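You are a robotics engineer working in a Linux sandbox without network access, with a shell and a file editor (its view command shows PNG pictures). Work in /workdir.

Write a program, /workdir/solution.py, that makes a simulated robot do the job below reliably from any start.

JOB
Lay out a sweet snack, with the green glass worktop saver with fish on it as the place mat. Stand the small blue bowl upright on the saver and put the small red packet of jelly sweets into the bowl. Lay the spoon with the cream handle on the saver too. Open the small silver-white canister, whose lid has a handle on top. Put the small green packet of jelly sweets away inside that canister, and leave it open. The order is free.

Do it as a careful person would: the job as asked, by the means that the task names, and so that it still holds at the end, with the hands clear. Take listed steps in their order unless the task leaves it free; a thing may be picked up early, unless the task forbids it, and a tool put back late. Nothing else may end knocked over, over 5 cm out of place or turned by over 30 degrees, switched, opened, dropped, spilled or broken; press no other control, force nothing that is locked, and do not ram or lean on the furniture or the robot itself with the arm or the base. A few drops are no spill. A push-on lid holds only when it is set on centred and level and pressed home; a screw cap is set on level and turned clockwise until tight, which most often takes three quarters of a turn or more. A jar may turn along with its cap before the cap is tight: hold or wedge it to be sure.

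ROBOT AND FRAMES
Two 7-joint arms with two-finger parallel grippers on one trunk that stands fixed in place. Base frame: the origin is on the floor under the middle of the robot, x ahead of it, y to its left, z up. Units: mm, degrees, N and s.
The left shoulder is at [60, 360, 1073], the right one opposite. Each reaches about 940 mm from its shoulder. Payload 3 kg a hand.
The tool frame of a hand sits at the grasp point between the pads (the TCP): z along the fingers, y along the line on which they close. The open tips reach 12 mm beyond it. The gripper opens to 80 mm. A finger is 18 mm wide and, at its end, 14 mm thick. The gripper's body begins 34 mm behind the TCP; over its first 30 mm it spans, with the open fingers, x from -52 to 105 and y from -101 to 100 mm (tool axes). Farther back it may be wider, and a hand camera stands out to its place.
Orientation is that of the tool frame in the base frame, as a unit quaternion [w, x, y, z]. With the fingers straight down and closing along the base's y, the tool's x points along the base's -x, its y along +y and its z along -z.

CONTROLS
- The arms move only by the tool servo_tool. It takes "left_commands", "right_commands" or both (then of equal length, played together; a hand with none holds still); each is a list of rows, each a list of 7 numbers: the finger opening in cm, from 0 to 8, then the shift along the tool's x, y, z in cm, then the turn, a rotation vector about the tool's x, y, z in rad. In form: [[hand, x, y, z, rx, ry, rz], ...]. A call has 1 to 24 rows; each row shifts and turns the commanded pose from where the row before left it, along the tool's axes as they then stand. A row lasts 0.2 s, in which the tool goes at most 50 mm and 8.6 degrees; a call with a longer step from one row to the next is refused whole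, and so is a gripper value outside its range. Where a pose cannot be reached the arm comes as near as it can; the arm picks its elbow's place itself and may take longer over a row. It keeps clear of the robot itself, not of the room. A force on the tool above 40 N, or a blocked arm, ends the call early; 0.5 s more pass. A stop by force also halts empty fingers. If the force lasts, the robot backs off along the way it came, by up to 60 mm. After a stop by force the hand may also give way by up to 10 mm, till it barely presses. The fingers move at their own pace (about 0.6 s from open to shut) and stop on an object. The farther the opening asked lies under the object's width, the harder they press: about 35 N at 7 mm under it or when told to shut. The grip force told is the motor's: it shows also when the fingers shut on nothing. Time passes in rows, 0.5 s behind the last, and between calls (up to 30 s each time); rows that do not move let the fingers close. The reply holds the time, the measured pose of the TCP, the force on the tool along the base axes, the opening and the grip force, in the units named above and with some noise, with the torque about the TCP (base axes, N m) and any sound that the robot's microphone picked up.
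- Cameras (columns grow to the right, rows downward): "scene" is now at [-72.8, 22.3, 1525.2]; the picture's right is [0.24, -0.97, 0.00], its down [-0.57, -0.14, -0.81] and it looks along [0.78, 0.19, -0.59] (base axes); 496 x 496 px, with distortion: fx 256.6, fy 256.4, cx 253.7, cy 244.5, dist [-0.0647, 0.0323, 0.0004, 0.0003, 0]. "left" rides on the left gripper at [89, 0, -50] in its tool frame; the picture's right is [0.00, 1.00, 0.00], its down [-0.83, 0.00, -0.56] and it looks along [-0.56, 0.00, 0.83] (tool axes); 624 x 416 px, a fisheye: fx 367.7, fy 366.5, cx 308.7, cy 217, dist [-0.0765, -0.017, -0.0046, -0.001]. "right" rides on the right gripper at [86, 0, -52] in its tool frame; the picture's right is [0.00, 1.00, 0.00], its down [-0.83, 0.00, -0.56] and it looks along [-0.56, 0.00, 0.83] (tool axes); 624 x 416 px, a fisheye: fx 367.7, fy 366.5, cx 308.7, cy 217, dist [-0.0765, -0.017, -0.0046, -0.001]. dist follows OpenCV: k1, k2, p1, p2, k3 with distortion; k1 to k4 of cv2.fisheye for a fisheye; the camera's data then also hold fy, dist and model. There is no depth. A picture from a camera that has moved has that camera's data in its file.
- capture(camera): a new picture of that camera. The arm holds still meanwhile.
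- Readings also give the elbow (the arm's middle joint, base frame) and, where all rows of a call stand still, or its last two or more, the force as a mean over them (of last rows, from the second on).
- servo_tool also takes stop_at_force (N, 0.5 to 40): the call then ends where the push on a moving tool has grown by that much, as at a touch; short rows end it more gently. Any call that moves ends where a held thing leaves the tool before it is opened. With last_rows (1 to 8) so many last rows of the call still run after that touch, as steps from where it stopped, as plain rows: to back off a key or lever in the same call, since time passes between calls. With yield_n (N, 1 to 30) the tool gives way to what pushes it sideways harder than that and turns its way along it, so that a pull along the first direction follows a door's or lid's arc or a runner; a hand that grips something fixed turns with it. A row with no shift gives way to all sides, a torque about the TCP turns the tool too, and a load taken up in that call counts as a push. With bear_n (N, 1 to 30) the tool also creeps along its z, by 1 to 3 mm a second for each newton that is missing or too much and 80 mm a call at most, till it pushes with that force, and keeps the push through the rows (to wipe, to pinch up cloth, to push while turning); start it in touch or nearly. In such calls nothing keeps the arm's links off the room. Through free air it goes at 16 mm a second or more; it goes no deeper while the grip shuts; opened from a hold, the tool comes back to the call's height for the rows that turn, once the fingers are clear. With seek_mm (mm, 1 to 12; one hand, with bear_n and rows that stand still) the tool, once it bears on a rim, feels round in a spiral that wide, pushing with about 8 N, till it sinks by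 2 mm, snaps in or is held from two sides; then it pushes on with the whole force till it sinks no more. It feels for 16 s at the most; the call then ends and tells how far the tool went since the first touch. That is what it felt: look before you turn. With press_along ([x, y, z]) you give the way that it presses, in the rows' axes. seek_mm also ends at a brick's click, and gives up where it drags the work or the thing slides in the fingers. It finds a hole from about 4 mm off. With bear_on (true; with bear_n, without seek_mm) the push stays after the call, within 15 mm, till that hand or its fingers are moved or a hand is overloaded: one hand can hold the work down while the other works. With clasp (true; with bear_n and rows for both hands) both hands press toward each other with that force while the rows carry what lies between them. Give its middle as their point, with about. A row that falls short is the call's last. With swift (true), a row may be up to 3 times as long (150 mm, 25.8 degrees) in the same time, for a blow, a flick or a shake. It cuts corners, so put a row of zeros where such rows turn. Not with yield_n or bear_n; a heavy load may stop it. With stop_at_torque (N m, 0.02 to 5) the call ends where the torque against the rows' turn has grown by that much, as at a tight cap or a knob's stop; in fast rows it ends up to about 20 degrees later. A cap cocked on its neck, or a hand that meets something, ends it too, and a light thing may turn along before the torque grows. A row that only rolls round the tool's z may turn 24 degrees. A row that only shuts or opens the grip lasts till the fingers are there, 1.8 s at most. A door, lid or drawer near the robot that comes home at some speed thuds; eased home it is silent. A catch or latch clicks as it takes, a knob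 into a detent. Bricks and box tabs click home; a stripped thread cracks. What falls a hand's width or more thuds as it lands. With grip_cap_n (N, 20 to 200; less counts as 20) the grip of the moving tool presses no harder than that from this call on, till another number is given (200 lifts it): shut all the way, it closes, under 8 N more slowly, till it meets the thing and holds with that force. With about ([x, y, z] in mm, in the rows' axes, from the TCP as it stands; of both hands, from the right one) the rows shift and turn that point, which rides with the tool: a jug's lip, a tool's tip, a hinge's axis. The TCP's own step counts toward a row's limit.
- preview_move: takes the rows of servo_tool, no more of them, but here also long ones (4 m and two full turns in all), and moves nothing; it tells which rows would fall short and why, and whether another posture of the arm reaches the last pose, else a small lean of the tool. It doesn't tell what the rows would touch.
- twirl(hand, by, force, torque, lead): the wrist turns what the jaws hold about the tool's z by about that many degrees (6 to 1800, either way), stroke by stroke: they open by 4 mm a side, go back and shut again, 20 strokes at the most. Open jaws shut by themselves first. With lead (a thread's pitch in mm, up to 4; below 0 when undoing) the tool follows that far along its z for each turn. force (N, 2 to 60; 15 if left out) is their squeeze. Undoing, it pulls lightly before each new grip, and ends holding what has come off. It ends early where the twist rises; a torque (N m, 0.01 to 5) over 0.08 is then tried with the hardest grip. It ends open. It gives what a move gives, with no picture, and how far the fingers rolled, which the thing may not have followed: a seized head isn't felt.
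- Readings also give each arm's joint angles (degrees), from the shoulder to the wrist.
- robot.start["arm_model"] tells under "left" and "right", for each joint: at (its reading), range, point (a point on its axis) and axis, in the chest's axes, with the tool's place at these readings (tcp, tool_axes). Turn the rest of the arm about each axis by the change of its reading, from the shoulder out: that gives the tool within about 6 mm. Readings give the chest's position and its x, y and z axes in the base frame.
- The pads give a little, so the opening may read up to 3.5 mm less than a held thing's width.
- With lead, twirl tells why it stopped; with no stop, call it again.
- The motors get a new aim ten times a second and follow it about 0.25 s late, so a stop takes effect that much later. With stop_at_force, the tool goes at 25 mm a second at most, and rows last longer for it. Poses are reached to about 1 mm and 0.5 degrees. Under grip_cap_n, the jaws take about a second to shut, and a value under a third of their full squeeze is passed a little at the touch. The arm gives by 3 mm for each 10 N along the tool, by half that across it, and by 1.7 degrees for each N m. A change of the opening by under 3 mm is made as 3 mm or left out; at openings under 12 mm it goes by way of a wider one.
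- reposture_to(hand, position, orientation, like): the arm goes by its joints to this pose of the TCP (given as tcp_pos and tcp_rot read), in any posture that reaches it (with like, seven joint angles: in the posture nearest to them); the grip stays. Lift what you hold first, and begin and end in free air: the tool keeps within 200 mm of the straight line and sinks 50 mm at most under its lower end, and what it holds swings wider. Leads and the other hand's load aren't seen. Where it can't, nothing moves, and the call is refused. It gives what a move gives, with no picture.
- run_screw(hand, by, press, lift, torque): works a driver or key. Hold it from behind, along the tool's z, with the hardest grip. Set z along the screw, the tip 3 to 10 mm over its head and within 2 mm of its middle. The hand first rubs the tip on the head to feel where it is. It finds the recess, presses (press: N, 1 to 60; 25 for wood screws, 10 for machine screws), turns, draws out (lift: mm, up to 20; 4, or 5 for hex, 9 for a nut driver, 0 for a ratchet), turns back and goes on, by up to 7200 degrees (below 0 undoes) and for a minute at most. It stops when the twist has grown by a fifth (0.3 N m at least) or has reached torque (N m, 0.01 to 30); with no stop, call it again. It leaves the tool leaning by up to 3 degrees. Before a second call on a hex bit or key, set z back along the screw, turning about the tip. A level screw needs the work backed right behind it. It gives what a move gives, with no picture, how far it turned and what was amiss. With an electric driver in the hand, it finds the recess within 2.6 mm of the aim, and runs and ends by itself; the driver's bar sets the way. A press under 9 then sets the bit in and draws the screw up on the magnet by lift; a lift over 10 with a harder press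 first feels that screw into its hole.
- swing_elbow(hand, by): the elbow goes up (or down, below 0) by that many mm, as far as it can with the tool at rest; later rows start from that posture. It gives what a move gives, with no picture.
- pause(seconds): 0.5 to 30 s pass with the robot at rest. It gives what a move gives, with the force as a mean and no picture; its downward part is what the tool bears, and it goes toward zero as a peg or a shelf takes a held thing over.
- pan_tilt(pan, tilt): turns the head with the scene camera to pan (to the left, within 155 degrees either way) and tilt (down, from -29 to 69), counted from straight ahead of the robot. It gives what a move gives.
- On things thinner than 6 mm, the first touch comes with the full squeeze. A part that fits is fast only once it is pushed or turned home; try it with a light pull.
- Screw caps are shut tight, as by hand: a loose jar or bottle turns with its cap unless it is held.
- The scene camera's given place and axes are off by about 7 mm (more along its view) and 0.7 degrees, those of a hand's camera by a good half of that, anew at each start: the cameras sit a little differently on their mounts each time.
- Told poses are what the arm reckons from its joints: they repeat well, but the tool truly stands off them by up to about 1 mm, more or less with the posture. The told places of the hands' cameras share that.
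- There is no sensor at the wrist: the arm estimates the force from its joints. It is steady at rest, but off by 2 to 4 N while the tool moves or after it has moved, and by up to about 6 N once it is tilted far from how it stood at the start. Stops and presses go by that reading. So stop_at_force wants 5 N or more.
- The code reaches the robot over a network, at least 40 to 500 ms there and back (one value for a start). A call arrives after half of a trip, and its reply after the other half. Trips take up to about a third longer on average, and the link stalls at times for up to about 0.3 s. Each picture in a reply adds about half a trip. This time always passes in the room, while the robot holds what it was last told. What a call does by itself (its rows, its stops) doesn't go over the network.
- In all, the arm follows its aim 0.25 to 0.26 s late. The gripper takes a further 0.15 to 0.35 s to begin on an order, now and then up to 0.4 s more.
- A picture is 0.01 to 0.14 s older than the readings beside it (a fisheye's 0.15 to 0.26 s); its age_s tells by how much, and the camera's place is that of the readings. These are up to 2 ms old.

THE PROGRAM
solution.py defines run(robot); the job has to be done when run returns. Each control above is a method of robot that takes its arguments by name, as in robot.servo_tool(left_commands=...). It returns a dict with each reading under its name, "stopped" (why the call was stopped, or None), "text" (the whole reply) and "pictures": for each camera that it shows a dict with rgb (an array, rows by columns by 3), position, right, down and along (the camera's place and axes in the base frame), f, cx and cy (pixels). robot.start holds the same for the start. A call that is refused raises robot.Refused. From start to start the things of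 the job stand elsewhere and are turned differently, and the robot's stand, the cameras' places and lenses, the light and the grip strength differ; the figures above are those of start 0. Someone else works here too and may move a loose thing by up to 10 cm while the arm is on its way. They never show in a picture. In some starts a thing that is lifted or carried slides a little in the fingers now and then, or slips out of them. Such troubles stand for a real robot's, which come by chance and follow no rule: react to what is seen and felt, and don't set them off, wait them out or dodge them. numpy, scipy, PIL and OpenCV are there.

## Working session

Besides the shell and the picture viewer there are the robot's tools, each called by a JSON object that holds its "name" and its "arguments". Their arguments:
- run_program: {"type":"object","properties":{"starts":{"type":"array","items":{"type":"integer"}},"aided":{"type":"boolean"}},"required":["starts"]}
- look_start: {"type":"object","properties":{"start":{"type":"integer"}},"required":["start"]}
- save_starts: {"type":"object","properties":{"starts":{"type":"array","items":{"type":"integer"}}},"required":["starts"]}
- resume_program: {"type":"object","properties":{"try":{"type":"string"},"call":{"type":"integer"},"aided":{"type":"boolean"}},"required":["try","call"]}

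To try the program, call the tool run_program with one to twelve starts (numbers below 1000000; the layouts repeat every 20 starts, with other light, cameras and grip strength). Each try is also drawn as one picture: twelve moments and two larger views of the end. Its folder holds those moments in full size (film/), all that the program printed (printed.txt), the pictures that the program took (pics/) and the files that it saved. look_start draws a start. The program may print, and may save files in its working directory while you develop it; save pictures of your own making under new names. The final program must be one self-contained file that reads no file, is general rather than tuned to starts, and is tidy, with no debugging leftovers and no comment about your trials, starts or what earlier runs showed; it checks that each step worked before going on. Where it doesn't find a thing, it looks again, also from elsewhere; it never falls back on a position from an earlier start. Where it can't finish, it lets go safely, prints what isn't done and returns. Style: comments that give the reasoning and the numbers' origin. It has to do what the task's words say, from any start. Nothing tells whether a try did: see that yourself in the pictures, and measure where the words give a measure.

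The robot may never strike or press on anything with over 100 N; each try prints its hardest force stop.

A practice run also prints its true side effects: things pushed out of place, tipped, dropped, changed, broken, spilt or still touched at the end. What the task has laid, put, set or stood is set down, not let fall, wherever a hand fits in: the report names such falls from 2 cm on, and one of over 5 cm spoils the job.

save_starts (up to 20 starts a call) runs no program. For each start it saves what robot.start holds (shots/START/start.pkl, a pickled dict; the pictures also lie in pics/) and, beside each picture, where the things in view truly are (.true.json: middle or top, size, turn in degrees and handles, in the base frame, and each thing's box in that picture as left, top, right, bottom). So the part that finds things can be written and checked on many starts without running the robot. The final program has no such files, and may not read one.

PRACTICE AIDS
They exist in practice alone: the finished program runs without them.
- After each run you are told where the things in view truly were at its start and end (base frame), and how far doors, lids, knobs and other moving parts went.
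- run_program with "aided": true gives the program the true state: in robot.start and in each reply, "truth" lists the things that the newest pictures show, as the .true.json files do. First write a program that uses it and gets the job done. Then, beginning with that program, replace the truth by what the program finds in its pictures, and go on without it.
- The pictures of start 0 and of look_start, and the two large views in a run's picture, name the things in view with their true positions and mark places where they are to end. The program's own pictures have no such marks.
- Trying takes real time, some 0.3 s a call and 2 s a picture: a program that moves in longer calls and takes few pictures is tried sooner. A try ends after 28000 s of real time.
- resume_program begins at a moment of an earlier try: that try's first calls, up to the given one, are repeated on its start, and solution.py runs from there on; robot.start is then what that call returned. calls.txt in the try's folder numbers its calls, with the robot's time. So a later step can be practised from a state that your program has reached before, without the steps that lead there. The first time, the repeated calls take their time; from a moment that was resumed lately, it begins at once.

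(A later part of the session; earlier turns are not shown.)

{"name": "run_program", "arguments": {"starts": [3,7,14], "aided": true}}

```text
start 3: the simulator could not run this start; take another

start 7: the program ran to its end; ended at 827 s after 425 calls; force stops 0; side effects: steel canister was pushed out of place; steel canister is still touched; picture: runs/009_start7/film.png
truly, at the start (base frame, mm): cereal bowl middle [905.0, 253.0, 938.0], turned 0.0 degrees; glass worktop saver middle [690.0, 248.0, 913.0], turned 0.0 degrees; jelly packet middle [713.0, -47.0, 925.0], turned 93.0 degrees; dessert spoon middle [573.0, -77.0, 914.0], turned 79.0 degrees; canister middle [811.0, -184.0, 977.0], turned 115.0 degrees; jelly packet middle [688.0, -228.0, 925.0], turned 87.0 degrees; medicine bottle cap middle [833.0, -366.0, 1068.0], turned -50.0 degrees; lid middle [811.0, -184.0, 1053.0], turned 115.0 degrees; wipes pack middle [725.0, -405.0, 994.0]; wipes pack middle [700.0, -400.0, 964.0]; kitchen scale middle [670.0, -407.0, 929.0], turned 0.0 degrees; kitchen scale tare button middle [582.0, -452.0, 938.0], slid to -0.0 (shut 0.0, open 3.0); medicine bottle middle [833.0, -366.0, 996.0], turned -50.0 degrees; sun lotion bottle middle [883.0, -390.0, 992.0], turned 20.0 degrees; wooden platter middle [1045.0, -355.0, 1245.0], turned 0.0 degrees; bread crock lid middle [1045.0, -355.0, 1223.0], turned 0.0 degrees
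truly, at the end (base frame, mm): cereal bowl middle [712.0, 313.0, 944.0], turned 2.0 degrees; glass worktop saver middle [690.0, 248.0, 913.0], turned 0.0 degrees; jelly packet middle [711.0, 315.0, 953.0], turned 91.0 degrees; dessert spoon middle [690.0, 151.0, 920.0], turned 179.0 degrees; canister middle [539.0, -476.0, 1213.0], turned 115.0 degrees; jelly packet middle [530.0, -480.0, 1188.0], turned 164.0 degrees; kitchen scale tare button middle [584.0, -459.0, 938.0], slid to -0.0 (shut 0.0, open 3.0); wipes pack middle [725.0, -410.0, 994.0]; wipes pack middle [700.0, -407.0, 964.0]; kitchen scale middle [670.0, -412.0, 929.0], turned 2.0 degrees; medicine bottle cap middle [833.0, -366.0, 1068.0], turned -50.0 degrees; electric kettle middle [645.0, 718.0, 1028.0], turned -100.0 degrees; kettle switch middle [541.0, 705.0, 948.0], turned to 0.0 degrees (shut 0.0, open 14.0); medicine bottle middle [833.0, -366.0, 996.0], turned -50.0 degrees
truly, parts that move: kitchen scale tare button slides from 0 (shut) to 3 (open) mm: -0 at the start, -0 to -0 on the way, -0 at the end; kettle lid turns from 0 (shut) to 82 (open) degrees: -0 at the start, -0 to -0 on the way, -0 at the end; kettle switch turns from 0 (shut) to 14 (open) degrees: 0 at the start, 0 to 0 on the way, 0 at the end; end cupboard top drawer slides from 0 (shut) to 380 (open) mm: 0 at the start, 0 to 0 on the way, 0 at the end; dishwasher program dial turns from 0 (shut) to 240 (open) degrees: 0 at the start, 0 to 0 on the way, 0 at the end
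79    1   42    0] cpu 0.8: saver -2,9 -1d | bowl -2,3 | spoon -3,6 1d | red p -1,1,z-9 | lid -0,3 | bottl -1,4 | jar at [988 139 985]
   #409 t795 r rows 12  p [ 521.9 -470.9 1279. ] q [   4  -37  -14  138  -22   39 -160] w 73.6 F [0.8, 0.5, -2.1] 
   #410 t798 l rows 8  p [ 659.3  280.9 1279.8] q [  24  -13  -14  117  -25   37 -147] w 67.6 F [1.3, 2.2, -3.0] 
 LOOK #411 l [ 659  281 1280    9   42    0] cpu 0.3: saver -1,3 -0d | bowl -2,2 | spoon -3,3 0d | red p -1,0,z-9 | lid at [787 -16 932] | canis!! 439,678,z-215 | bottl -1,1 | jar at [988 131 985]
   #412 t801 l rows 8  p [ 699.2   59.7 1279. ] q [  31    7   -4   94  -26   44 -140] w 67.6 F [1.5, 3.6, -3.9] 
 LOOK #413 l [ 699   60 1279   -1   42    0] cpu 0.2: saver 1,3 -0d | bowl 2,1 | spoon -0,3 0d | red p 3,-1,z-9 | lid 1,1 | bottl 1,1 | jar at [989 134 985]
   #414 t805 l rows 13  p [ 518.9  469.4 1279.5] q [  15  -40  -22  138  -33   42 -151] w 67.6 F [0.5, -0.3, -3.1] 
   #415 t807 r rows 8  p [ 581.  -230.  1279.5] q [  12  -24    4  128  -21   38 -147] w 72.4 F [-0.4, 1.2, -1.6] 
 LOOK #416 r [ 581 -230 1280   -5   42    0] cpu 0.8: saver -1,8 -1d | spoon -2,8 2d | lid at [787 -13 932] | bottl at [799  84 931] | jar at [991 143 985]
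   #417 t810 r rows 8  p [ 520.5 -470.2 1280.3] q [   2  -38  -12  138  -21   38 -160] w 72.4 F [-0.7, 1.8, -1.0] 
   #418 t813 l rows 7  p [ 689.5  430.8 1280.1] q [  25   -9  -29  112  -19   35 -158] w 67.6 F [1.5, 0.1, -3.2] 
 LOOK #419 l [ 690  431 1280   15   42    0] cpu 0.3: saver -2,3 -1d | bowl 0,4 | spoon -4,2 0d | red p 1,2,z-9 | bottl at [798  78 931] | jar at [986 131 985]
   #420 t817 l rows 10  p [ 570.4  139.5 1278.1] q [  33  -20   -5  123  -30   42 -136] w 67.6 F [1.3, 3.5, -1.1] 
 LOOK #421 l [ 570  140 1278    0   42    0] cpu 0.2: saver 0,3 -0d | bowl -1,1 | spoon -1,3 -0d | red p 0,-1,z-9 | lid 0,1 | bottl 1,2
   #422 t820 l rows 10  p [ 519.4  470.1 1279.6] q [  19  -41  -25  137  -36   43 -149] w 67.6 F [0.2, -0.9, -4.4] 
   #423 t823 r rows 11  p [ 700.3 -139.6 1281.3] q [  14    1    7  101  -25   41 -142] w 72.8 F [-0.4, 2.1, -2.3] 
 LOOK #424 r [ 700 -140 1281   -3   42    0] cpu 0.9: saver!! -2,38 -0d | bowl -1,2 | spoon -4,6 1d | red p 0,0,z-9 | bottl at [800  85 925] | jar at [986 139 985]
Setback: the green packet is nowhere to be seen.
   #425 t827 r rows 11  p [ 522.5 -471.  1278.7] q [   3  -37  -13  138  -21   39 -160] w 72.8 F [-1.0, 1.8, -1.8] 
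Not done: put the green packet into the canister.
END t 826.8 cpu 253.127842557

start 14: the program ran to its end; ended at 417 s after 205 calls; force stops 5, the hardest at 53 N; side effects: steel canister was pushed out of place; steel canister is still touched; picture: runs/009_start14/film.png
truly, at the start (base frame, mm): cereal bowl middle [905.0, 309.0, 938.0], turned 0.0 degrees; glass worktop saver middle [690.0, 304.0, 913.0], turned 0.0 degrees; jelly packet middle [850.0, -107.0, 925.0], turned -166.0 degrees; dessert spoon middle [582.0, -47.0, 914.0], turned 95.0 degrees; canister middle [804.0, 6.0, 977.0], turned 4.0 degrees; jelly packet middle [720.0, -123.0, 925.0], turned -144.0 degrees; lid middle [804.0, 6.0, 1053.0], turned 4.0 degrees; bottle top middle [800.0, 134.0, 931.0], turned 0.0 degrees
truly, at the end (base frame, mm): cereal bowl middle [672.0, 246.0, 944.0], turned 5.0 degrees; glass worktop saver middle [690.0, 304.0, 913.0], turned 0.0 degrees; jelly packet middle [673.0, 246.0, 953.0], turned -160.0 degrees; dessert spoon middle [691.0, 404.0, 920.0], turned 15.0 degrees; canister middle [541.0, 477.0, 1209.0], turned 39.0 degrees; jelly packet middle [531.0, 478.0, 1187.0], turned -165.0 degrees; kitchen scale tare button middle [582.0, -402.0, 938.0], slid to -0.0 (shut 0.0, open 3.0); wipes pack middle [725.0, -355.0, 994.0]; wipes pack middle [700.0, -350.0, 964.0]; kitchen scale middle [670.0, -357.0, 929.0], turned 0.0 degrees; medicine bottle cap middle [833.0, -316.0, 1068.0], turned -50.0 degrees; electric kettle middle [645.0, 768.0, 1028.0], turned -100.0 degrees; kettle switch middle [541.0, 755.0, 948.0], turned to 0.0 degrees (shut 0.0, open 14.0)
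truly, parts that move: kettle lid turns from 0 (shut) to 82 (open) degrees: -0 at the start, -0 to -0 on the way, -0 at the end; kettle switch turns from 0 (shut) to 14 (open) degrees: 0 at the start, 0 to 0 on the way, 0 at the end; kitchen scale tare button slides from 0 (shut) to 3 (open) mm: -0 at the start, -0 to -0 on the way, -0 at the end; end cupboard top drawer slides from 0 (shut) to 380 (open) mm: 0 at the start, 0 to 0 on the way, 0 at the end; dishwasher program dial turns from 0 (shut) to 240 (open) degrees: 0 at the start, 0 to 0 on the way, 0 at the end
52.9] q [ -7  37  -9  66   1 114  -7] w 68.4 F [-1.0, -0.4, 7.3] stopped in row 3 (left hand): the force on the tool passed its limit at 46 N (the readings are from after the 
Setback: the left arm did not get where it was sent.
   #188 t386 l rows 14  p [ 666.9  375.1 1164.6] q [  7  14   4  90 -38  91 -67] w 68.4 F [-0.2, -0.4, -1.4] 
   #189 t389 l rows 14  p [ 698.4  243.8 1280.4] q [   9   -4    4  108  -21   38 -149] w 68.6 F [-0.8, -1.2, -0.7] 
 LOOK #190 l [ 698  244 1280    7   42    1] cpu 0.2: jar at [989 189 985]
   #191 t392 l rows 11  p [ 628.9  -90.7 1280.1] q [  26   13   19   85  -36   52 -129] w 68.9 F [0.6, 0.7, -1.7] 
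 LOOK #192 l [ 629  -91 1280   -7   42    0] cpu 0.2: saver 0,4 -0d | bowl 2,-1 | spoon 4,7 6d | red p 1,-1,z-9 | bottl 3,-0 | jar at [993 192 985]
   #193 t395 l rows 11  p [ 702.4  253.6 1279.4] q [   7   -4    4  108  -19   37 -151] w 68.9 F [0.7, -0.7, -2.0] 
 LOOK #194 l [ 702  254 1279    7   42    0] cpu 0.2: spoon!! -39,-105 -161d | jar at [989 190 985]
   #195 t398 l rows 11  p [ 630.8  -90.4 1279.7] q [  25   13   20   85  -36   52 -129] w 69.1 F [-1.3, 1.1, -1.3] 
 LOOK #196 l [ 631  -90 1280   -7   42    0] cpu 0.2: saver 3,8 -1d | bowl 4,2 | spoon 7,10 6d | red p 3,2,z-9 | canis!! 23,272,z-227 | bottl 4,0 | jar at [995 191 985]
   #197 t402 l rows 16  p [ 599.6  489.7 1279.5] q [   7  -23  -17  127  -20   34 -161] w 69.1 F [0.2, -0.3, -1.2] 
 LOOK #198 l [ 600  490 1280   19   42    0] cpu 0.6: saver!! 19,-81 -50d | bowl 4,-6 | red p 3,-6,z-9 | bottl at [805 127 925] | jar at [994 184 985]
   #199 t407 l rows 16  p [ 630.3  -90.4 1278.3] q [  27   13   18   85  -35   52 -129] w 69.4 F [-1.2, -0.6, -1.5] 
 LOOK #200 l [ 630  -90 1278   -7   42    0] cpu 0.5: saver 1,5 -0d | bowl 3,1 | spoon 5,9 7d | red p 2,1,z-9 | canis!! 23,271,z-225 | bottl 4,1 | jar at [995 194 985]
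   #201 t410 l rows 11  p [ 660.8  279.9 1280.8] q [  10  -12   -1  117  -20   37 -151] w 69.4 F [-0.4, -1.8, -1.7] 
 LOOK #202 l [ 661  280 1281    8   42    0] cpu 0.4: jar at [992 187 985]
   #203 t413 l rows 8  p [ 700.3   59.6 1278.8] q [  19    7   10   93  -29   45 -138] w 69.4 F [-0.2, -0.2, -2.0] 
 LOOK #204 l [ 700   60 1279    0   42    1] cpu 0.2: saver!! 2,20 0d | spoon 4,5 2d | green!! -38,113,z-210 | jar at [990 189 985]
   #205 t417 l rows 13  p [ 522.1  471.6 1278.6] q [   5  -38  -15  138  -23   38 -159] w 69.6 F [0.0, -2.4, -2.4] 
The snack is laid out and the green packet is in the open canister.
END t 416.6 cpu 62.744339467
```

```bash
grep -v '^   ' /tmp/md.txt
```

```text
== 0 0 unmet [] sim 219s calls 89 pics 21 cpu 18s takes 6
== 1 1 unmet [] sim 238s calls 95 pics 24 cpu 16s takes 7
== 2 2 unmet [] sim 215s calls 84 pics 21 cpu 13s takes 6
== 3 3 unmet [] sim 201s calls 83 pics 21 cpu 16s takes 6
== 4 4 unmet [] sim 209s calls 85 pics 21 cpu 12s takes 6
== 5 5 unmet [] sim 224s calls 88 pics 21 cpu 15s takes 6
== 6 6 unmet [] sim 264s calls 104 pics 24 cpu 19s takes 7
== 7 7 unmet [] sim 206s calls 84 pics 21 cpu 15s takes 6
== 8 8 unmet [] sim 240s calls 97 pics 24 cpu 20s takes 7
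== 9 9 unmet [] sim 222s calls 89 pics 21 cpu 13s takes 6
== 10 10 unmet [] sim 218s calls 87 pics 21 cpu 12s takes 6
== 11 11 unmet [] sim 199s calls 82 pics 21 cpu 15s takes 6
Setback: no hand can get at the green packet.
Setback: no hand can get at the green packet.
Setback: no hand can get at the green packet.
== 12 12 unmet ['ABORT'] sim 152s calls 60 pics 16 cpu 5s takes 4
== 13 13 unmet [] sim 211s calls 84 pics 21 cpu 14s takes 6
== 14 14 unmet [] sim 215s calls 88 pics 21 cpu 13s takes 6
== 15 15 unmet [] sim 235s calls 95 pics 24 cpu 15s takes 7
== 16 16 unmet [] sim 273s calls 108 pics 26 cpu 19s takes 7
== 17 17 unmet [] sim 248s calls 99 pics 24 cpu 20s takes 7
== 18 18 unmet [] sim 209s calls 84 pics 21 cpu 16s takes 6
== 19 19 unmet [] sim 216s calls 86 pics 21 cpu 14s takes 6
== 0 20 unmet [] sim 248s calls 101 pics 24 cpu 16s takes 7
== 1 21 unmet [] sim 226s calls 92 pics 24 cpu 17s takes 7
== 2 22 unmet [] sim 216s calls 86 pics 21 cpu 16s takes 6
== 3 23 unmet [] sim 203s calls 83 pics 21 cpu 18s takes 6
== 4 24 unmet [] sim 242s calls 97 pics 24 cpu 16s takes 7
== 5 25 unmet [] sim 222s calls 87 pics 21 cpu 16s takes 6
== 6 26 unmet [] sim 266s calls 106 pics 24 cpu 23s takes 7
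== 7 27 unmet [] sim 229s calls 90 pics 21 cpu 13s takes 6
== 8 28 unmet [] sim 205s calls 84 pics 21 cpu 20s takes 6
== 9 29 unmet [] sim 256s calls 100 pics 23 cpu 18s takes 6
== 10 30 unmet [] sim 216s calls 85 pics 21 cpu 18s takes 6
== 11 31 unmet [] sim 195s calls 81 pics 21 cpu 20s takes 6
Setback: no hand can get at the green packet.
Setback: no hand can get at the green packet.
Setback: no hand can get at the green packet.
== 12 32 unmet ['ABORT'] sim 158s calls 61 pics 16 cpu 8s takes 4
== 13 33 unmet [] sim 213s calls 85 pics 21 cpu 19s takes 6
== 14 34 unmet [] sim 247s calls 101 pics 24 cpu 29s takes 7
== 15 35 unmet [] sim 205s calls 82 pics 21 cpu 15s takes 6
== 16 36 unmet [] sim 251s calls 100 pics 24 cpu 24s takes 7
ROUTE right [ 744. -196.  931. -232.   12.    0.] [ 610.   27.  956. -100.   12.   -0.] green packet
== 17 37 unmet ['ABORT'] sim 143s calls 54 pics 12 cpu 16s takes 4
== 18 38 unmet [] sim 243s calls 97 pics 24 cpu 18s takes 7
== 19 39 unmet [] sim 233s calls 95 pics 24 cpu 18s takes 7
== 0 40 unmet [] sim 248s calls 100 pics 24 cpu 18s takes 7
== 1 41 unmet [] sim 227s calls 92 pics 24 cpu 22s takes 7
== 2 42 unmet [] sim 244s calls 95 pics 24 cpu 16s takes 7
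== 3 43 unmet [] sim 202s calls 83 pics 21 cpu 18s takes 6
== 4 44 unmet [] sim 211s calls 86 pics 21 cpu 14s takes 6
== 5 45 unmet [] sim 220s calls 85 pics 21 cpu 17s takes 6
== 6 46 unmet [] sim 263s calls 105 pics 24 cpu 40s takes 7
== 7 47 unmet [] sim 236s calls 91 pics 21 cpu 11s takes 6
== 8 48 unmet [] sim 241s calls 97 pics 24 cpu 20s takes 7
Setback: no hand can get at the red packet.
Setback: no hand can get at the red packet.
Setback: no hand can get at the red packet.
== 9 49 unmet ['ABORT'] sim 178s calls 71 pics 19 cpu 12s takes 5
Setback: no hand can get at the green packet.
Setback: no hand can get at the green packet.
Setback: no hand can get at the green packet.
== 10 50 unmet ['ABORT'] sim 154s calls 59 pics 16 cpu 10s takes 4
== 11 51 unmet [] sim 212s calls 86 pics 21 cpu 20s takes 6
Setback: no hand can get at the green packet.
Setback: no hand can get at the green packet.
Setback: no hand can get at the green packet.
== 12 52 unmet ['ABORT'] sim 149s calls 59 pics 16 cpu 10s takes 4
ROUTE left [772.  10. 931. 126. -12.   0.] [657.   0. 956. 120. -12.   0.] red packet
== 13 53 unmet ['ABORT'] sim 90s calls 35 pics 9 cpu 5s takes 3
== 14 54 unmet [] sim 280s calls 112 pics 27 cpu 33s takes 8
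ROUTE right [ 871. -170.  931. -190.  -12.    0.] [ 697.   -6.  956. -200.  -12.   -0.] green packet
== 15 55 unmet ['ABORT'] sim 157s calls 61 pics 15 cpu 22s takes 5
== 16 56 unmet [] sim 246s calls 99 pics 24 cpu 44s takes 7
== 17 57 unmet [] sim 227s calls 91 pics 21 cpu 60s takes 6
Setback: no hand can get at the red packet.
== 18 58 unmet [] sim 242s calls 96 pics 24 cpu 42s takes 6
== 19 59 unmet [] sim 199s calls 81 pics 21 cpu 15s takes 6
```

```bash
cd /workdir; ls -la --time-style=full-iso runs runs/009_start7 runs/009_start14 | grep -v 'view[0-9]*.pkl' ; ls -la --time-style=full-iso runs/009_start14/*.pkl | awk '{print $7,$9}' | head -50; ls runs/009_start3 2>/dev/null; uptime
```

```text
runs:
total 48
drwxr-xr-x 12 agent agent 4096 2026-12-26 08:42:20.157058405 +0000 .
drwxr-xr-x 10 agent agent 4096 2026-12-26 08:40:30.213063342 +0000 ..
drwxr-xr-x  2 agent agent 4096 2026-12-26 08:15:40.425130247 +0000 000_starts
drwxr-xr-x  3 agent agent 4096 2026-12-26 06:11:50.077463936 +0000 002_start7
drwxr-xr-x  4 agent agent 4096 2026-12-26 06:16:32.049451273 +0000 003_start0
drwxr-xr-x  4 agent agent 4096 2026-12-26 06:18:58.957444675 +0000 004_start0
drwxr-xr-x  4 agent agent 4096 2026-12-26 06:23:42.069431961 +0000 005_start0
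drwxr-xr-x  4 agent agent 4096 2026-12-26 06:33:54.265404468 +0000 006_start0
drwxr-xr-x  4 agent agent 4096 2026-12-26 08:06:00.937156271 +0000 008_start0
drwxr-xr-x  4 agent agent 4096 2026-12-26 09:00:01.869010725 +0000 009_start14
drwxr-xr-x  4 agent agent 4096 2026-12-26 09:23:26.728947634 +0000 009_start3
drwxr-xr-x  4 agent agent 4096 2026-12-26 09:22:21.592950559 +0000 009_start7

runs/009_start14:
total 40828
drwxr-xr-x  4 agent agent    4096 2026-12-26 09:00:01.869010725 +0000 .
drwxr-xr-x 12 agent agent    4096 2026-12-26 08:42:20.157058405 +0000 ..
-rw-r--r--  1 agent agent    4408 1970-01-01 00:00:00.000000000 +0000 calls.txt
drwxr-xr-x  2 agent agent    4096 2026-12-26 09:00:01.841010726 +0000 film
-rw-r--r--  1 agent agent 1363117 1970-01-01 00:00:00.000000000 +0000 film.png
drwxr-xr-x  2 agent agent    4096 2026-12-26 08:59:10.958542053 +0000 pics
-rw-r--r--  1 agent agent   26968 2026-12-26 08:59:16.097012780 +0000 printed.txt
-rw-r--r--  1 agent agent   72350 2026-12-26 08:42:20.172884618 +0000 solution.py

runs/009_start7:
total 107272
drwxr-xr-x  4 agent agent    4096 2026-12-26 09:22:21.592950559 +0000 .
drwxr-xr-x 12 agent agent    4096 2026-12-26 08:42:20.157058405 +0000 ..
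-rw-r--r--  1 agent agent    9214 1970-01-01 00:00:00.000000000 +0000 calls.txt
drwxr-xr-x  2 agent agent    4096 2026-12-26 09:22:21.548950561 +0000 film
-rw-r--r--  1 agent agent 1370588 1970-01-01 00:00:00.000000000 +0000 film.png
drwxr-xr-x  2 agent agent   12288 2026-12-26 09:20:44.142451505 +0000 pics
-rw-r--r--  1 agent agent   55937 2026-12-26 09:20:56.324954389 +0000 printed.txt
-rw-r--r--  1 agent agent   72350 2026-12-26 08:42:19.173051055 +0000 solution.py
08:42:36.715668255 runs/009_start14/view004.pkl
08:42:46.436668190 runs/009_start14/view007.pkl
08:42:58.633056677 runs/009_start14/view010.pkl
08:43:27.684510520 runs/009_start14/view015.pkl
08:43:57.959900215 runs/009_start14/view022.pkl
08:44:11.123896196 runs/009_start14/view025.pkl
08:44:40.883983562 runs/009_start14/view030.pkl
08:45:13.517495152 runs/009_start14/view037.pkl
08:45:34.929731507 runs/009_start14/view041.pkl
08:46:06.063830824 runs/009_start14/view047.pkl
08:46:18.281047711 runs/009_start14/view049.pkl
08:46:55.214022614 runs/009_start14/view055.pkl
08:47:11.890778700 runs/009_start14/view058.pkl
08:47:50.343099267 runs/009_start14/view064.pkl
08:48:03.004409073 runs/009_start14/view066.pkl
08:48:24.881042026 runs/009_start14/view073.pkl
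08:48:43.010499879 runs/009_start14/view077.pkl
08:49:03.162374889 runs/009_start14/view082.pkl
08:49:28.818002030 runs/009_start14/view090.pkl
08:49:42.018591418 runs/009_start14/view093.pkl
08:50:13.287506977 runs/009_start14/view100.pkl
08:50:38.900417709 runs/009_start14/view108.pkl
08:50:53.599184513 runs/009_start14/view111.pkl
08:51:29.844611620 runs/009_start14/view116.pkl
08:51:56.716817104 runs/009_start14/view124.pkl
08:52:10.008872055 runs/009_start14/view127.pkl
08:52:37.840477761 runs/009_start14/view133.pkl
08:52:52.985105780 runs/009_start14/view136.pkl
08:53:23.922597997 runs/009_start14/view141.pkl
08:54:08.234889893 runs/009_start14/view148.pkl
08:54:18.779819132 runs/009_start14/view151.pkl
08:54:27.419376761 runs/009_start14/view153.pkl
08:54:36.695834142 runs/009_start14/view155.pkl
08:54:54.402704718 runs/009_start14/view158.pkl
08:55:06.738122027 runs/009_start14/view161.pkl
08:55:16.313225608 runs/009_start14/view163.pkl
08:55:33.516600695 runs/009_start14/view166.pkl
08:55:41.805022404 runs/009_start14/view168.pkl
08:55:49.945022038 runs/009_start14/view170.pkl
08:56:05.742852643 runs/009_start14/view173.pkl
08:56:17.705873671 runs/009_start14/view175.pkl
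08:56:39.673019805 runs/009_start14/view178.pkl
08:56:58.122099557 runs/009_start14/view181.pkl
08:58:23.928870375 runs/009_start14/view190.pkl
08:58:30.749576835 runs/009_start14/view192.pkl
08:58:37.381014519 runs/009_start14/view194.pkl
08:58:43.681014236 runs/009_start14/view196.pkl
08:58:51.471019644 runs/009_start14/view198.pkl
08:58:59.778405022 runs/009_start14/view200.pkl
08:59:06.585013207 runs/009_start14/view202.pkl
pics
printed.txt
solution.py
view004.pkl
view007.pkl
view009.pkl
view011.pkl
view013.pkl
view016.pkl
view021.pkl
view029.pkl
view032.pkl
view037.pkl
view044.pkl
view047.pkl
view052.pkl
view059.pkl
view063.pkl
view068.pkl
view076.pkl
view078.pkl
view086.pkl
view088.pkl
view093.pkl
view095.pkl
view098.pkl
view103.pkl
view112.pkl
view114.pkl
view116.pkl
view118.pkl
view121.pkl
view127.pkl
view129.pkl
view131.pkl
view133.pkl
view140.pkl
view143.pkl
view151.pkl
view153.pkl
 11:48:33 up  6:00,  0 users,  load average: 0.89, 0.99, 0.99
```

```bash
cd /workdir; grep -v '^   #' runs/009_start14/printed.txt | cut -c1-250 | head -60; grep -n 'TAKE green' runs/009_start14/printed.txt
```

```text
 LOOK #4 r [ 630  -91 1279    1   42    0] cpu 0.4: corner [ 535. -221.] vs [533.0, -222.0] | saver -6,3 0d | bowl -6,-1 | spoon -4,2 0d | red p -3,2 -2d | green -2,2 -3d | lid -3,1 | canis -3,1 | bottl -4,1 | jar at [985 193 985]
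 LOOK #7 l [ 660  279 1280    8   42    0] cpu 0.3: saver 2,1 0d | bowl 2,1 | spoon -1,-0 1d | green!! 15,-9 -0d | bottl 3,-1 | jar at [992 187 985]
 LOOK #10 l [ 580  -67 1015   95    0    0] cpu 0.5: spoon 0,-0 0d | green 2,-2 -2d
TAKE spoon ('left', array([583.5, -69. , 924.1,  94.9,  -0.1,   0.1]), 13.2) t 30.3
 LOOK #15 l [670 399 955  16   0   0] cpu 0.1: HELD spoon [ 1. -0.  5.] tilt []
PUT spoon left [670.5 399.2 932.1  14.7   0.3  -0. ] foot 917.5 F [-0.3, 1.3, 4.1]
 LOOK #22 l [ 641  404 1280   14   42    0] cpu 0.5: saver 1,1 -0d | bowl 2,2 | spoon 4,1 0d | bottl at [803 134 931] | jar at [992 186 985]
 LOOK #25 l [ 806  311 1042   90    0  -21] cpu 0.1: bowl 0,2
TAKE bowl ('left', array([836.6, 311. , 957.4,  89.9,  -0.1, -21.1]), 6.5) t 57.8
 LOOK #30 l [602 243 988  90   0 -21] cpu 0.1: HELD bowl [-0. -2.  4.] tilt []
PUT bowl left [601.6 245.2 965.7  90.    0.1 -21.3] foot 918.2 F [-0.8, 0.6, 1.1]
 LOOK #37 l [ 621  247 1280    7   42    0] cpu 0.4: saver 2,1 -0d | bowl 3,2 | spoon 4,3 1d | green!! 5,-3 -12d | bottl 4,0
TAKE red packet None t 73.2
TAKE red packet None t 73.2
 LOOK #41 r [ 816 -114 1043  -75    0   18] cpu 0.4: red p -1,1 0d | green -2,7 -3d
 LOOK #47 r [ 700 -104 1280   -1   42    0] cpu 0.6: saver -7,3 0d | bowl -4,-1 | spoon -4,10 10d | red p -3,1 -1d | green -1,1 1d | lid -2,0 | canis -2,0 | jar at [982 191 985]
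TAKE red packet None t 95.2
TAKE red packet None t 95.2
 LOOK #49 r [ 847 -135 1044  -90    0   18] cpu 0.4: red p 0,1 -0d | green -9,7 -7d
 LOOK #55 r [ 700 -134 1280   -3   42    0] cpu 0.6: saver -8,3 0d | bowl -5,0 | red p -3,1 -0d | green -2,0 0d | lid -3,0 | canis -3,0 | jar at [982 192 985]
 LOOK #58 r [ 791 -167 1013   14   24    0] cpu 0.6: red p -1,-1 0d
TAKE red packet ('right', array([ 829.3, -160.7,  931.1,    6.1,   24.2,    0.2]), 62.4) t 128.5
 LOOK #64 r [ 664  240 1014   40   24    0] cpu 0.3: bowl 1,1 | spoon 1,0 1d | HELD red packet [-1. -2. -2.] tilt [1] | bottl -1,1
Setback: there is no room for the red packet.
 LOOK #66 r [620  24 961  20  18   0] cpu 0.1: HELD red packet [-2. -2. -2.] tilt [7]
PUT red packet right [620.6  24.7 931.8  20.   19.4   0.6] foot 906.2 F [1.7, 0.0, -1.1]
 LOOK #73 r [ 601   29 1281    6   42    0] cpu 0.6: saver -6,2 0d | bowl -3,-1 | spoon -3,6 3d | red p -2,1 0d | green!! -2,3,z15 0d | lid -1,1 | canis -1,1 | bottl -2,1
 LOOK #77 l [ 630   28 1021   22    0    0] cpu 0.4: red p 0,-0 0d
TAKE red packet ('left', array([624.3,  23.9, 931. ,  22.4,   0.1,   0.3]), 59.8) t 170.2
 LOOK #82 l [ 662  244 1015   20    0    0] cpu 0.1: bowl 4,1 | HELD red packet [0. 0. 0.] tilt [0]
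PUT red packet left [664.6 243.4 959.8  20.1   0.    0.2] foot 938.5 F [-1.7, 1.1, 3.7]
 LOOK #90 l [ 624  248 1280    6   42    0] cpu 0.6: saver 1,0 -0d | bowl 2,1 | spoon 4,2 1d | red p 1,1,z-9 | green!! 4,-4 -13d | lid 3,-3 | canis 3,-3 | bottl 3,-1
 LOOK #93 l [ 641 -156  992   30   45    0] cpu 0.4: green 2,0 1d
TAKE green packet ('left', array([ 706.3, -135.6,  927.2,   28.4,   44.9,    0. ]), 62.6) t 205.5
 LOOK #100 l [606 -15 997  80 -45   0] cpu 0.1: HELD green packet [ 2. -0. -1.] tilt [90]
PUT green packet left [606.9 -14.8 971.3  80.1 -45.3   0.3] foot 908.4 F [-1.1, 0.5, 1.3]
 LOOK #108 l [ 600  -17 1280   -6   42    0] cpu 0.3: saver 1,2 -0d | bowl 3,-2 | spoon 3,8 4d | red p 2,-2,z-9 | green 5,1 12d | lid 3,-0 | canis 3,-0 | bottl 3,1 | jar at [994 192 985]
 LOOK #111 l [ 766   20 1153  -20   28    0] cpu 0.2: red p 2,1,z-9 | lid 2,-1 | canis 2,-1 | bottl 2,-1
TAKE lid ('left', array([ 804.7,    5.9, 1074. ,  -20.1,   28. ,    0. ]), 19.7) t 240.4
 LOOK #116 l [ 693 -127  978  -20   28    0] cpu 0.1: HELD lid [ 1. -1.  0.] tilt [0]
PUT lid left [ 693.9 -126.5  953.   -19.9   28.    -0. ] foot 910.0 F [0.3, -0.3, 0.5]
 LOOK #124 l [ 701    4 1281   -2   42    0] cpu 0.4: saver 1,2 -0d | bowl 3,-1 | spoon 2,8 5d | red p 2,-1,z-9 | green 0,-1 23d | lid 2,-0 | canis 2,-0 | bottl 3,1 | jar at [989 190 985]
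 LOOK #127 l [ 563  -18 1071    1   28    0] cpu 0.5: red p 2,1,z-9 | green 1,-1 11d | lid 2,-1
TAKE green packet ('left', array([605.9, -17.6, 992.2, -10.7,  27.8,  -0.1]), 29.8) t 271.2
Setback: the green packet slipped out of the left hand.
 LOOK #133 l [ 600  -17 1280   -6   42    0] cpu 0.4: saver 1,2 0d | bowl 3,-1 | spoon 4,8 4d | red p 2,-1,z-9 | green 4,-0 2d | lid 3,-0 | canis 3,0 | bottl 4,1 | jar at [994 192 985]
 LOOK #136 l [ 565  -14 1071   -8   28    0] cpu 0.4: green 1,-1 0d | lid 2,-2
TAKE green packet ('left', array([603. , -18.9, 992.2,  -9.7,  27.9,   0. ]), 29.8) t 287.9
 LOOK #141 l [ 805    4 1150  -20   35    0] cpu 0.2: HELD green packet [ 0. -1. -3.] tilt [89] | lid 2,-2 | canis!! 171,158 | bottl 2,-0 | jar at [991 194 985]
Setback: there is no room for the green packet.
PUT green packet left [ 675.6   48.8 1034.2  -20.2   27.7    0.5] foot 949.6 F [0.1, 1.1, 3.1]
 LOOK #148 l [ 624   50 1280   -2   42    0] cpu 0.3: saver 1,3 -0d | bowl 5,4 | spoon 4,6 4d | red p 4,4,z-9 | bottl 3,-0
 LOOK #151 l [ 630  -90 1279   -7   42    0] cpu 0.3: saver 0,5 -0d | bowl 2,2 | spoon 3,10 7d | red p 1,2,z-9 | bottl 3,2 | jar at [994 194 985]
 LOOK #153 l [ 660  279 1280    8   42    0] cpu 0.2: bottl 3,-1 | jar at [992 187 985]
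 LOOK #155 l [ 702   61 1279    0   42    0] cpu 0.4: saver!! 1,60 0d | spoon 3,5 3d | jar at [988 189 985]
 LOOK #158 r [ 581 -230 1279   -5   42    0] cpu 0.2: red p 2,1,z-9 | lid -4,1 | bottl at [796 141 925]
 LOOK #161 l [ 690  430 1280   16   42    0] cpu 0.3: bottl at [803 128 925] | jar at [991 185 985]
 LOOK #163 l [ 570  142 1280    0   42    0] cpu 0.5: saver 2,2 0d | spoon 5,3 2d | red p 2,1,z-9 | lid at [ 696 -127  932] | bottl 3,-0
 LOOK #166 r [ 702 -141 1279   -3   42    0] cpu 0.3: saver -7,3 0d | bowl -4,-1 | spoon!! -6,9 12d | red p -5,-1,z-9 | lid -1,0 | bottl at [796 136 931] | jar at [983 194 985]
Setback: the green packet is nowhere to be seen.
110:TAKE green packet ('left', array([ 706.3, -135.6,  927.2,   28.4,   44.9,    0. ]), 62.6) t 205.5
148:TAKE green packet ('left', array([605.9, -17.6, 992.2, -10.7,  27.8,  -0.1]), 29.8) t 271.2
159:TAKE green packet ('left', array([603. , -18.9, 992.2,  -9.7,  27.9,   0. ]), 29.8) t 287.9
```

```bash
cd /workdir; ls -la --time-style=full-iso runs/009_start3 | awk '{print $7,$9}' | tr '\n' ' '; echo; cut -c1-230 runs/009_start3/printed.txt | tail -100
```

```text
  09:23:26.728947634 . 08:42:20.157058405 .. 11:48:09.956557680 .link 09:23:26.260385000 pics 09:23:36.695223052 printed.txt 08:42:18.983952362 solution.py 08:42:35.854222527 view004.pkl 08:42:46.669057214 view007.pkl 08:42:54.472557613 view009.pkl 08:43:03.784722535 view011.pkl 08:43:12.246908378 view013.pkl 08:43:28.307537412 view016.pkl 08:44:00.729053888 view021.pkl 08:44:34.621922164 view029.pkl 08:45:05.710059927 view032.pkl 08:45:43.202715305 view037.pkl 08:46:12.254920619 view044.pkl 08:46:23.242754364 view047.pkl 08:46:51.670295406 view052.pkl 08:47:32.077997628 view059.pkl 08:47:51.389484476 view063.pkl 08:50:17.149428619 view068.pkl 08:53:12.787461216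 view076.pkl 08:53:32.493028211 view078.pkl 08:54:06.186026150 view086.pkl 08:54:25.295195364 view088.pkl 08:54:51.086619727 view093.pkl 08:54:59.613642842 view095.pkl 08:55:27.910389951 view098.pkl 08:58:58.490251603 view103.pkl 09:01:55.723115350 view112.pkl 09:02:06.513005127 view114.pkl 09:02:12.783051277 view116.pkl 09:02:21.050299593 view118.pkl 09:06:16.763672807 view121.pkl 09:11:22.672658225 view127.pkl 09:11:29.305377305 view129.pkl 09:11:35.270845179 view131.pkl 09:11:58.505744411 view133.pkl 09:12:29.351437668 view140.pkl 09:16:54.909496349 view143.pkl 09:17:27.319336108 view151.pkl 09:23:26.733513530 view153.pkl 
   #73 t223 r rows 3  p [ 705.1  -90.3 1020.8] q [-27  57  62  75  -2  77 -97] w 79.8 F [-0.1, -0.5, 1.0] 
   #74 t227 r rows 16  p [ 628.6  -41.  1280.2] q [ -40   -9   69  106  -15   41 -143] w 79.8 F [0.6, 0.6, 0.0] 
   #75 ELBOW right q [ -41   -9   69  106  -16   41 -143] [95.9, -288.9, 1389.9]
 LOOK #76 r [ 630  -41 1280    3   42    0] cpu 0.5: saver -2,8 -0d | spoon -3,8 1d | red p -1,0,z-7 | green 0,3 -0d | lid!! 103,-21,z-121 | bottl at [799 220 931] | jar at [990 276 985]
TAKE green packet None t 227.7
   #77 t235 r rows 12  p [ 678.8  -41.4 1075.4] q [-12  39  56  78 -32  79 -76] w 79.8 F [0.1, 0.4, -0.2] 
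 LOOK #78 r [ 679  -41 1075  -60    0    0] cpu 0.4: green -2,3 13d | bottl 3,8
   #79 t238 r rows 5  p [ 677.5  -40.8 1031.5] q [-15  42  58  83 -36  74 -87] w 79.8 F [-0.1, 0.5, 0.9] 
   #80 t241 r rows 10 g p [675.7 -40.5 986.2] q [-14  44  56  87 -38  69 -85] w 79.8 F [-1.4, -0.1, 1.1] 
   #81 t242 r rows 1  p [675.8 -40.6 986.4] q [-14  44  56  87 -38  69 -85] w 64.1 F [-0.3, -0.5, 0.7] 
   #82 t244 r rows 1  p [675.8 -40.6 986.4] q [-14  44  56  87 -38  69 -85] w 79.9 F [-0.2, -0.4, 0.7] 
   #83 t245 r rows 5  p [ 677.1  -40.6 1076.1] q [-14  40  58  79 -34  79 -88] w 79.9 F [0.8, -0.3, -0.3] 
Setback: the right hand did not get hold of the green packet.
   #84 t248 r rows 11  p [ 626.3  -38.7 1279.9] q [ -65   12  105  103  -46   51 -125] w 79.9 F [1.2, 1.4, 0.8] 
   #85 ELBOW right q [ -86    5  121  104  -36   47 -130] [129.0, -342.2, 1392.0]
 LOOK #86 r [ 627  -40 1280    3   42   -1] cpu 0.4: saver -2,9 0d | spoon -2,8 1d | red p -1,0,z-7 | green -0,5 -21d | lid!! 105,-21,z-121 | bottl at [799 221 931] | jar at [991 278 985]
TAKE green packet None t 249.4
   #87 t258 r rows 12  p [ 678.   -39.1 1076.1] q [-116  -37  129   78   29   78 -108] w 79.9 F [1.2, -0.5, -1.4] 
 LOOK #88 r [ 678  -39 1076  -60    0    0] cpu 0.3: green!! -15,28,z-27 -11d | bottl 3,5
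Setback: the green packet lies otherwise than it seemed.
   #89 t262 r rows 14  p [ 518.5 -470.1 1279.9] q [-123   62  137  133  -68   69 -131] w 79.9 F [-0.1, 0.1, -1.7] 
   #90 ELBOW right q [-156   43  152  137  -41   46 -146] [-70.8, -463.1, 1354.0]
   #91 t268 l rows 17  p [598.8 -70.2 990.6] q [ 47  30   2  93 -52  67 -66] w 67.9 F [1.3, 0.4, 2.1] 
   #92 t269 l rows 1  p [598.9 -70.1 990.6] q [ 47  30   2  93 -52  66 -66] w 79.9 F [1.3, 0.3, 1.9] 
 LOOK #93 l [599 -70 991  39  45   0] cpu 0.4: green!! 37,12,z-27 -19d
   #94 t272 l rows 3  p [644.4 -77.8 992.1] q [ 44  34   2  88 -54  61 -73] w 79.9 F [0.1, 0.6, 1.6] 
 LOOK #95 l [644 -78 992  32  45   0] cpu 0.3: green 1,0 -21d
Setback: the green packet lies otherwise than it seemed.
TAKE green packet None t 272.1
   #96 t282 l rows 19  p [ 518.5  471.1 1277.6] q [  28  -44  -31  137  -45   47 -144] w 79.9 F [0.9, -0.2, 2.1] 
   #97 t285 r rows 14  p [ 681.3  -45.5 1075.1] q [-122  -33  138   80   22   75 -105] w 79.9 F [0.8, 0.1, -0.2] 
 LOOK #98 r [ 681  -46 1075  -60    0    0] cpu 0.4: green -2,4 -8d | bottl 4,7
   #99 t288 r rows 3  p [ 680.2  -44.6 1032.2] q [-121  -35  138   84   24   70 -106] w 79.9 F [0.5, -1.9, 0.5] 
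   #100 t290 r rows 10 g p [680.  -44.2 985.9] q [-121  -38  139   87   26   66 -108] w 79.9 F [0.5, 0.1, 1.1] 
   #101 t292 r rows 1  p [680.  -44.3 986.1] q [-121  -38  139   87   26   66 -108] w 59.8 F [0.6, 0.3, 0.7] 
TAKE green packet ('right', array([680. , -44.3, 986.1, -59.6,   0. ,  -0.3]), 59.8) t 291.8
   #102 t323 r rows 5  p [ 677.2  -41.3 1010.9] q [-121  -36  139   86   24   68 -106] w 59.8 F [0.5, -0.3, -0.9] 
 LOOK #103 r [ 677  -41 1011  -60    0    0] cpu 0.1: HELD green packet [ -5.   7. -21.] tilt [90] | bottl 3,9
   #104 t355 r rows 5  p [ 676.   -38.9 1033.3] q [-114  -36  134   85   15   68 -100] w 59.8 F [0.3, -0.4, -1.5] 
   #105 t359 r rows 16 g p [676.2 -39.7 994.1] q [-114  -39  134   88   16   64 -101] w 59.8 F [1.6, -0.9, -2.0] 
PUT green packet right [676.2 -39.7 994.1 -59.8  11.9  -0.3] foot 895.5 F [1.6, -0.9, -2.0]
   #106 t360 r rows 1  p [676.2 -39.7 994.6] q [-114  -39  134   88   16   64 -101] w 79.8 F [1.4, -0.5, -0.7] 
   #107 t362 r rows 6 g p [ 673.9  -34.9 1018.8] q [-115  -37  135   86   15   66 -100] w 79.8 F [1.3, -0.8, -1.8] 
   #108 t363 r rows 3  p [ 668.5  -26.7 1063.6] q [-113  -35  133   82   14   72  -99] w 79.8 F [0.6, 0.1, 0.4] 
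Setback: there is no handy place for the green packet.
   #109 t369 r rows 15  p [ 518.5 -470.1 1279.3] q [-123   61  137  133  -68   69 -130] w 79.8 F [1.1, 0.9, -0.4] 
   #110 ELBOW right q [-156   43  152  137  -41   46 -146] [-70.8, -459.9, 1355.0]
   #111 t372 l rows 6  p [ 639.1  385.6 1280.1] q [  40  -21  -36  121  -36   40 -145] w 79.9 F [0.2, 0.1, 2.4] 
 LOOK #112 l [ 639  386 1280   13   42    0] cpu 0.4: saver 0,2 0d | bowl -0,3 | spoon -0,2 0d | red p -2,-0,z-7 | green!! 5,-34,z-27 64d | bottl 2,2 | jar at [992 271 985]
   #113 t376 l rows 14  p [ 697.8  -78.9 1281.6] q [  54   23  -20   72  -16   50 -142] w 79.9 F [1.0, -1.6, 1.6] 
 LOOK #114 l [ 698  -79 1282   -5   42   -1] cpu 0.3: spoon -2,4 1d | red p -1,0,z-7 | green 3,-0 -2d | lid!! 81,-6,z-121 | bottl at [800 218 931] | jar at [988 276 985]
   #115 t378 l rows 4  p [ 629.3  -89.6 1280.9] q [  60   12  -20   86  -25   48 -134] w 79.9 F [1.9, -1.7, 0.9] 
 LOOK #116 l [ 629  -90 1281   -7   42    0] cpu 0.3: spoon -2,5 1d | red p -1,0,z-7 | green -0,0 8d | lid!! 106,2,z-121 | bottl at [799 219 931] | jar at [990 279 985]
   #117 t381 l rows 11  p [ 661.   280.1 1281.9] q [  48  -15  -35  116  -34   40 -142] w 79.9 F [0.4, -1.4, 1.4] 
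 LOOK #118 l [ 661  280 1282    8   42    0] cpu 0.3: saver -1,3 1d | bowl -1,2 | spoon -1,2 0d | red p -3,-1,z-7 | green 4,-1 -25d | canis!! -237,494 | bottl 1,2
   #119 t415 l rows 13  p [ 638.6  -88.1 1059.7] q [ 59  33 -17  81 -34  66 -84] w 79.9 F [0.7, -0.8, 1.7] 
   #120 t416 l rows 1  p [ 638.6  -88.  1060.2] q [ 59  33 -17  80 -34  66 -84] w 59.9 F [0.0, 0.1, 0.7] 
 LOOK #121 l [ 639  -88 1060   38   40    0] cpu 0.4: green 1,0 0d
   #122 t447 l rows 3  p [ 660.   -67.5 1026.6] q [ 56  32 -17  89 -37  53 -87] w 59.9 F [0.9, 1.0, 1.3] 
   #123 t450 l rows 10 g p [684.5 -52.1 991.4] q [ 53  36 -17  87 -37  50 -87] w 59.9 F [2.3, -0.6, 1.9] 
   #124 t451 l rows 1  p [684.6 -52.  991.5] q [ 53  36 -17  87 -37  50 -87] w 30.0 F [2.3, -0.6, 1.7] 
TAKE green packet ('left', array([684.6, -52. , 991.5,  29.8,  40.1,   0.2]), 30.0) t 450.9
   #125 t455 l rows 8  p [ 684.4  -51.3 1135.3] q [ 54  29 -17  78 -33  63 -98] w 29.8 F [1.7, -0.1, 1.8] 
   #126 t459 l rows 18  p [ 685.4  392.6 1147.4] q [  31   -3  -32  122  -42   31 -120] w 29.8 F [2.2, -1.3, 1.3] 
 LOOK #127 l [ 685  393 1147   30   40    0] cpu 0.3: bowl 2,6 | spoon -0,1 -0d | HELD green packet [-1. -1. -7.] tilt [89] | bottl 1,2
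   #128 t461 l rows 5  p [ 688.1  393.3 1206.3] q [  32   -6  -31  116  -37   38 -126] w 29.8 F [2.7, 0.8, 0.5] 
 LOOK #129 l [ 688  393 1206   30   40    0] cpu 0.3: bowl 3,8 | spoon 0,1 0d | HELD green packet [-1.  0. -7.] tilt [90] | bottl 1,2 | jar at [989 271 985]
   #130 t463 l rows 5  p [ 687.9  394.1 1276.2] q [  38   -8  -36  108  -34   48 -132] w 29.8 F [1.2, 0.1, 0.7] 
 LOOK #131 l [ 688  394 1276   30   40    0] cpu 0.2: bowl 4,8 | spoon 0,2 0d | HELD green packet [-2. -0. -8.] tilt [90] | canis!! -239,509 | bottl 1,2 | jar at [984 274 985]
Setback: there is no room for the green packet.
   #132 t470 l rows 20  p [ 679.5  -39.9 1023. ] q [ 52  29 -17  95 -40  42 -94] w 29.8 F [0.7, 0.1, -0.6] 
 LOOK #133 l [ 680  -40 1023   20   41    1] cpu 0.1: HELD green packet [-2. -0. -7.] tilt [90] | bottl -1,1
   #134 t471 l rows 2  p [ 679.5  -40.8 1024.1] q [ 53  28 -18  95 -41  42 -93] w 29.8 F [1.6, 0.5, 0.3] 
   #135 t475 l rows 16 g p [679.5 -40.7 991.7] q [ 52  31 -17  96 -42  40 -92] w 29.8 F [0.8, -0.5, 2.2] stopped in row 16 (left hand): the force on the tool changed by as much as was asked; the commanded pose now l
PUT green packet left [679.5 -40.7 991.7  19.8  40.5   0.6] foot 902.9 F [0.8, -0.5, 2.2]
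   #136 t476 l rows 1  p [679.5 -40.7 991.7] q [ 52  31 -17  96 -42  40 -92] w 55.9 F [0.3, -0.4, 1.9] 
   #137 t478 l rows 6 g p [ 663.7  -46.2 1011.1] q [ 54  28 -17  98 -42  42 -91] w 55.9 F [1.2, 1.1, 1.5] 
   #138 t479 l rows 3  p [ 637.1  -56.7 1044.8] q [ 56  23 -16  99 -42  46 -91] w 55.9 F [1.7, -0.4, 2.6] 
   #139 t481 l rows 8  p [ 626.9  -41.4 1279.4] q [  48    6  -10   94  -29   47 -133] w 55.9 F [1.5, -1.8, 0.6] 
 LOOK #140 l [ 627  -41 1279   -5   42    0] cpu 0.2: saver -2,5 -0d | spoon -3,5 0d | red p -1,0,z-7 | green 2,0 -85d | lid!! 105,-17,z-121 | canis!! -245,427 | bottl at [799 218 931] | jar at [990 277 985]
TAKE green packet None t 481.2
   #141 t515 l rows 15  p [ 518.7  470.3 1279.8] q [  30  -45  -32  136  -46   48 -143] w 55.9 F [0.5, -1.2, 1.4] 
   #142 t518 r rows 14  p [ 681.6  -41.2 1075.5] q [-123  -34  139   78   22   76  -96] w 79.8 F [-0.9, 0.9, 0.3] 
 LOOK #143 r [ 682  -41 1076  -68    0    0] cpu 0.3: green 1,4 81d
   #144 t521 r rows 5  p [ 679.2  -36.9 1031.7] q [-120  -36  137   83   25   71  -84] w 79.8 F [0.1, -1.1, 1.1] 
   #145 t524 r rows 10 g p [679.7 -37.8 984.9] q [-121  -38  139   86   27   66  -85] w 79.8 F [0.5, 0.4, 0.5] 
   #146 t526 r rows 1  p [679.7 -37.8 985.1] q [-121  -38  139   86   26   66  -85] w 63.8 F [0.4, 0.6, 0.3] 
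   #147 t527 r rows 1  p [679.7 -37.8 985.1] q [-121  -38  139   86   26   66  -85] w 79.9 F [0.5, 0.5, 0.3] 
   #148 t529 r rows 5  p [ 678.9  -36.5 1076.3] q [-121  -34  137   79   23   76  -82] w 79.9 F [-0.6, 1.1, 0.2] 
Setback: the right hand did not get hold of the green packet.
   #149 t532 r rows 15  p [ 629.6  -37.8 1280.2] q [ -97    4  131  104  -33   45 -133] w 79.9 F [0.7, 0.6, -0.2] 
   #150 ELBOW right q [ -97    4  131  104  -33   45 -133] [125.9, -333.0, 1392.1]
 LOOK #151 r [ 630  -38 1280    2   42    0] cpu 0.4: saver -2,8 -0d | bowl -1,4 | spoon -3,8 1d | red p -3,1,z-7 | green 1,4 -0d | lid!! 103,-22,z-121 | canis!! -239,429 | bottl at [799 221 931] | jar at [991 277 985]
TAKE green packet None t 533.2
   #152 t566 r rows 13  p [ 682.1  -38.2 1076.2] q [-121  -34  137   78   23   76  -94] w 79.9 F [-0.8, -1.5, -0.5] 
 LOOK #153 r [ 682  -38 1076  -71    0    0] cpu 0.4: green 0,4 11d
   #154 t570 r rows 4  p [ 679.4  -36.4 1031.2] q [-121  -35  138   83   24   70 -105] w 79.9 F [-0.2, -1.0, 1.0] 
   #155 t572 r rows 10 g p [680.3 -37.4 986.3] q [-122  -37  141   86   25   65 -106] w 79.9 F [-0.6, 0.1, 0.5] 
   #156 t574 r rows 1  p [680.5 -37.5 986.7] q [-122  -38  141   86   25   66 -106] w 63.1 F [-1.3, 0.5, 1.0] 
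TAKE green packet ('right', array([680.5, -37.5, 986.7, -60.4,  -0.4,  -0.2]), 63.1) t 574.0
```

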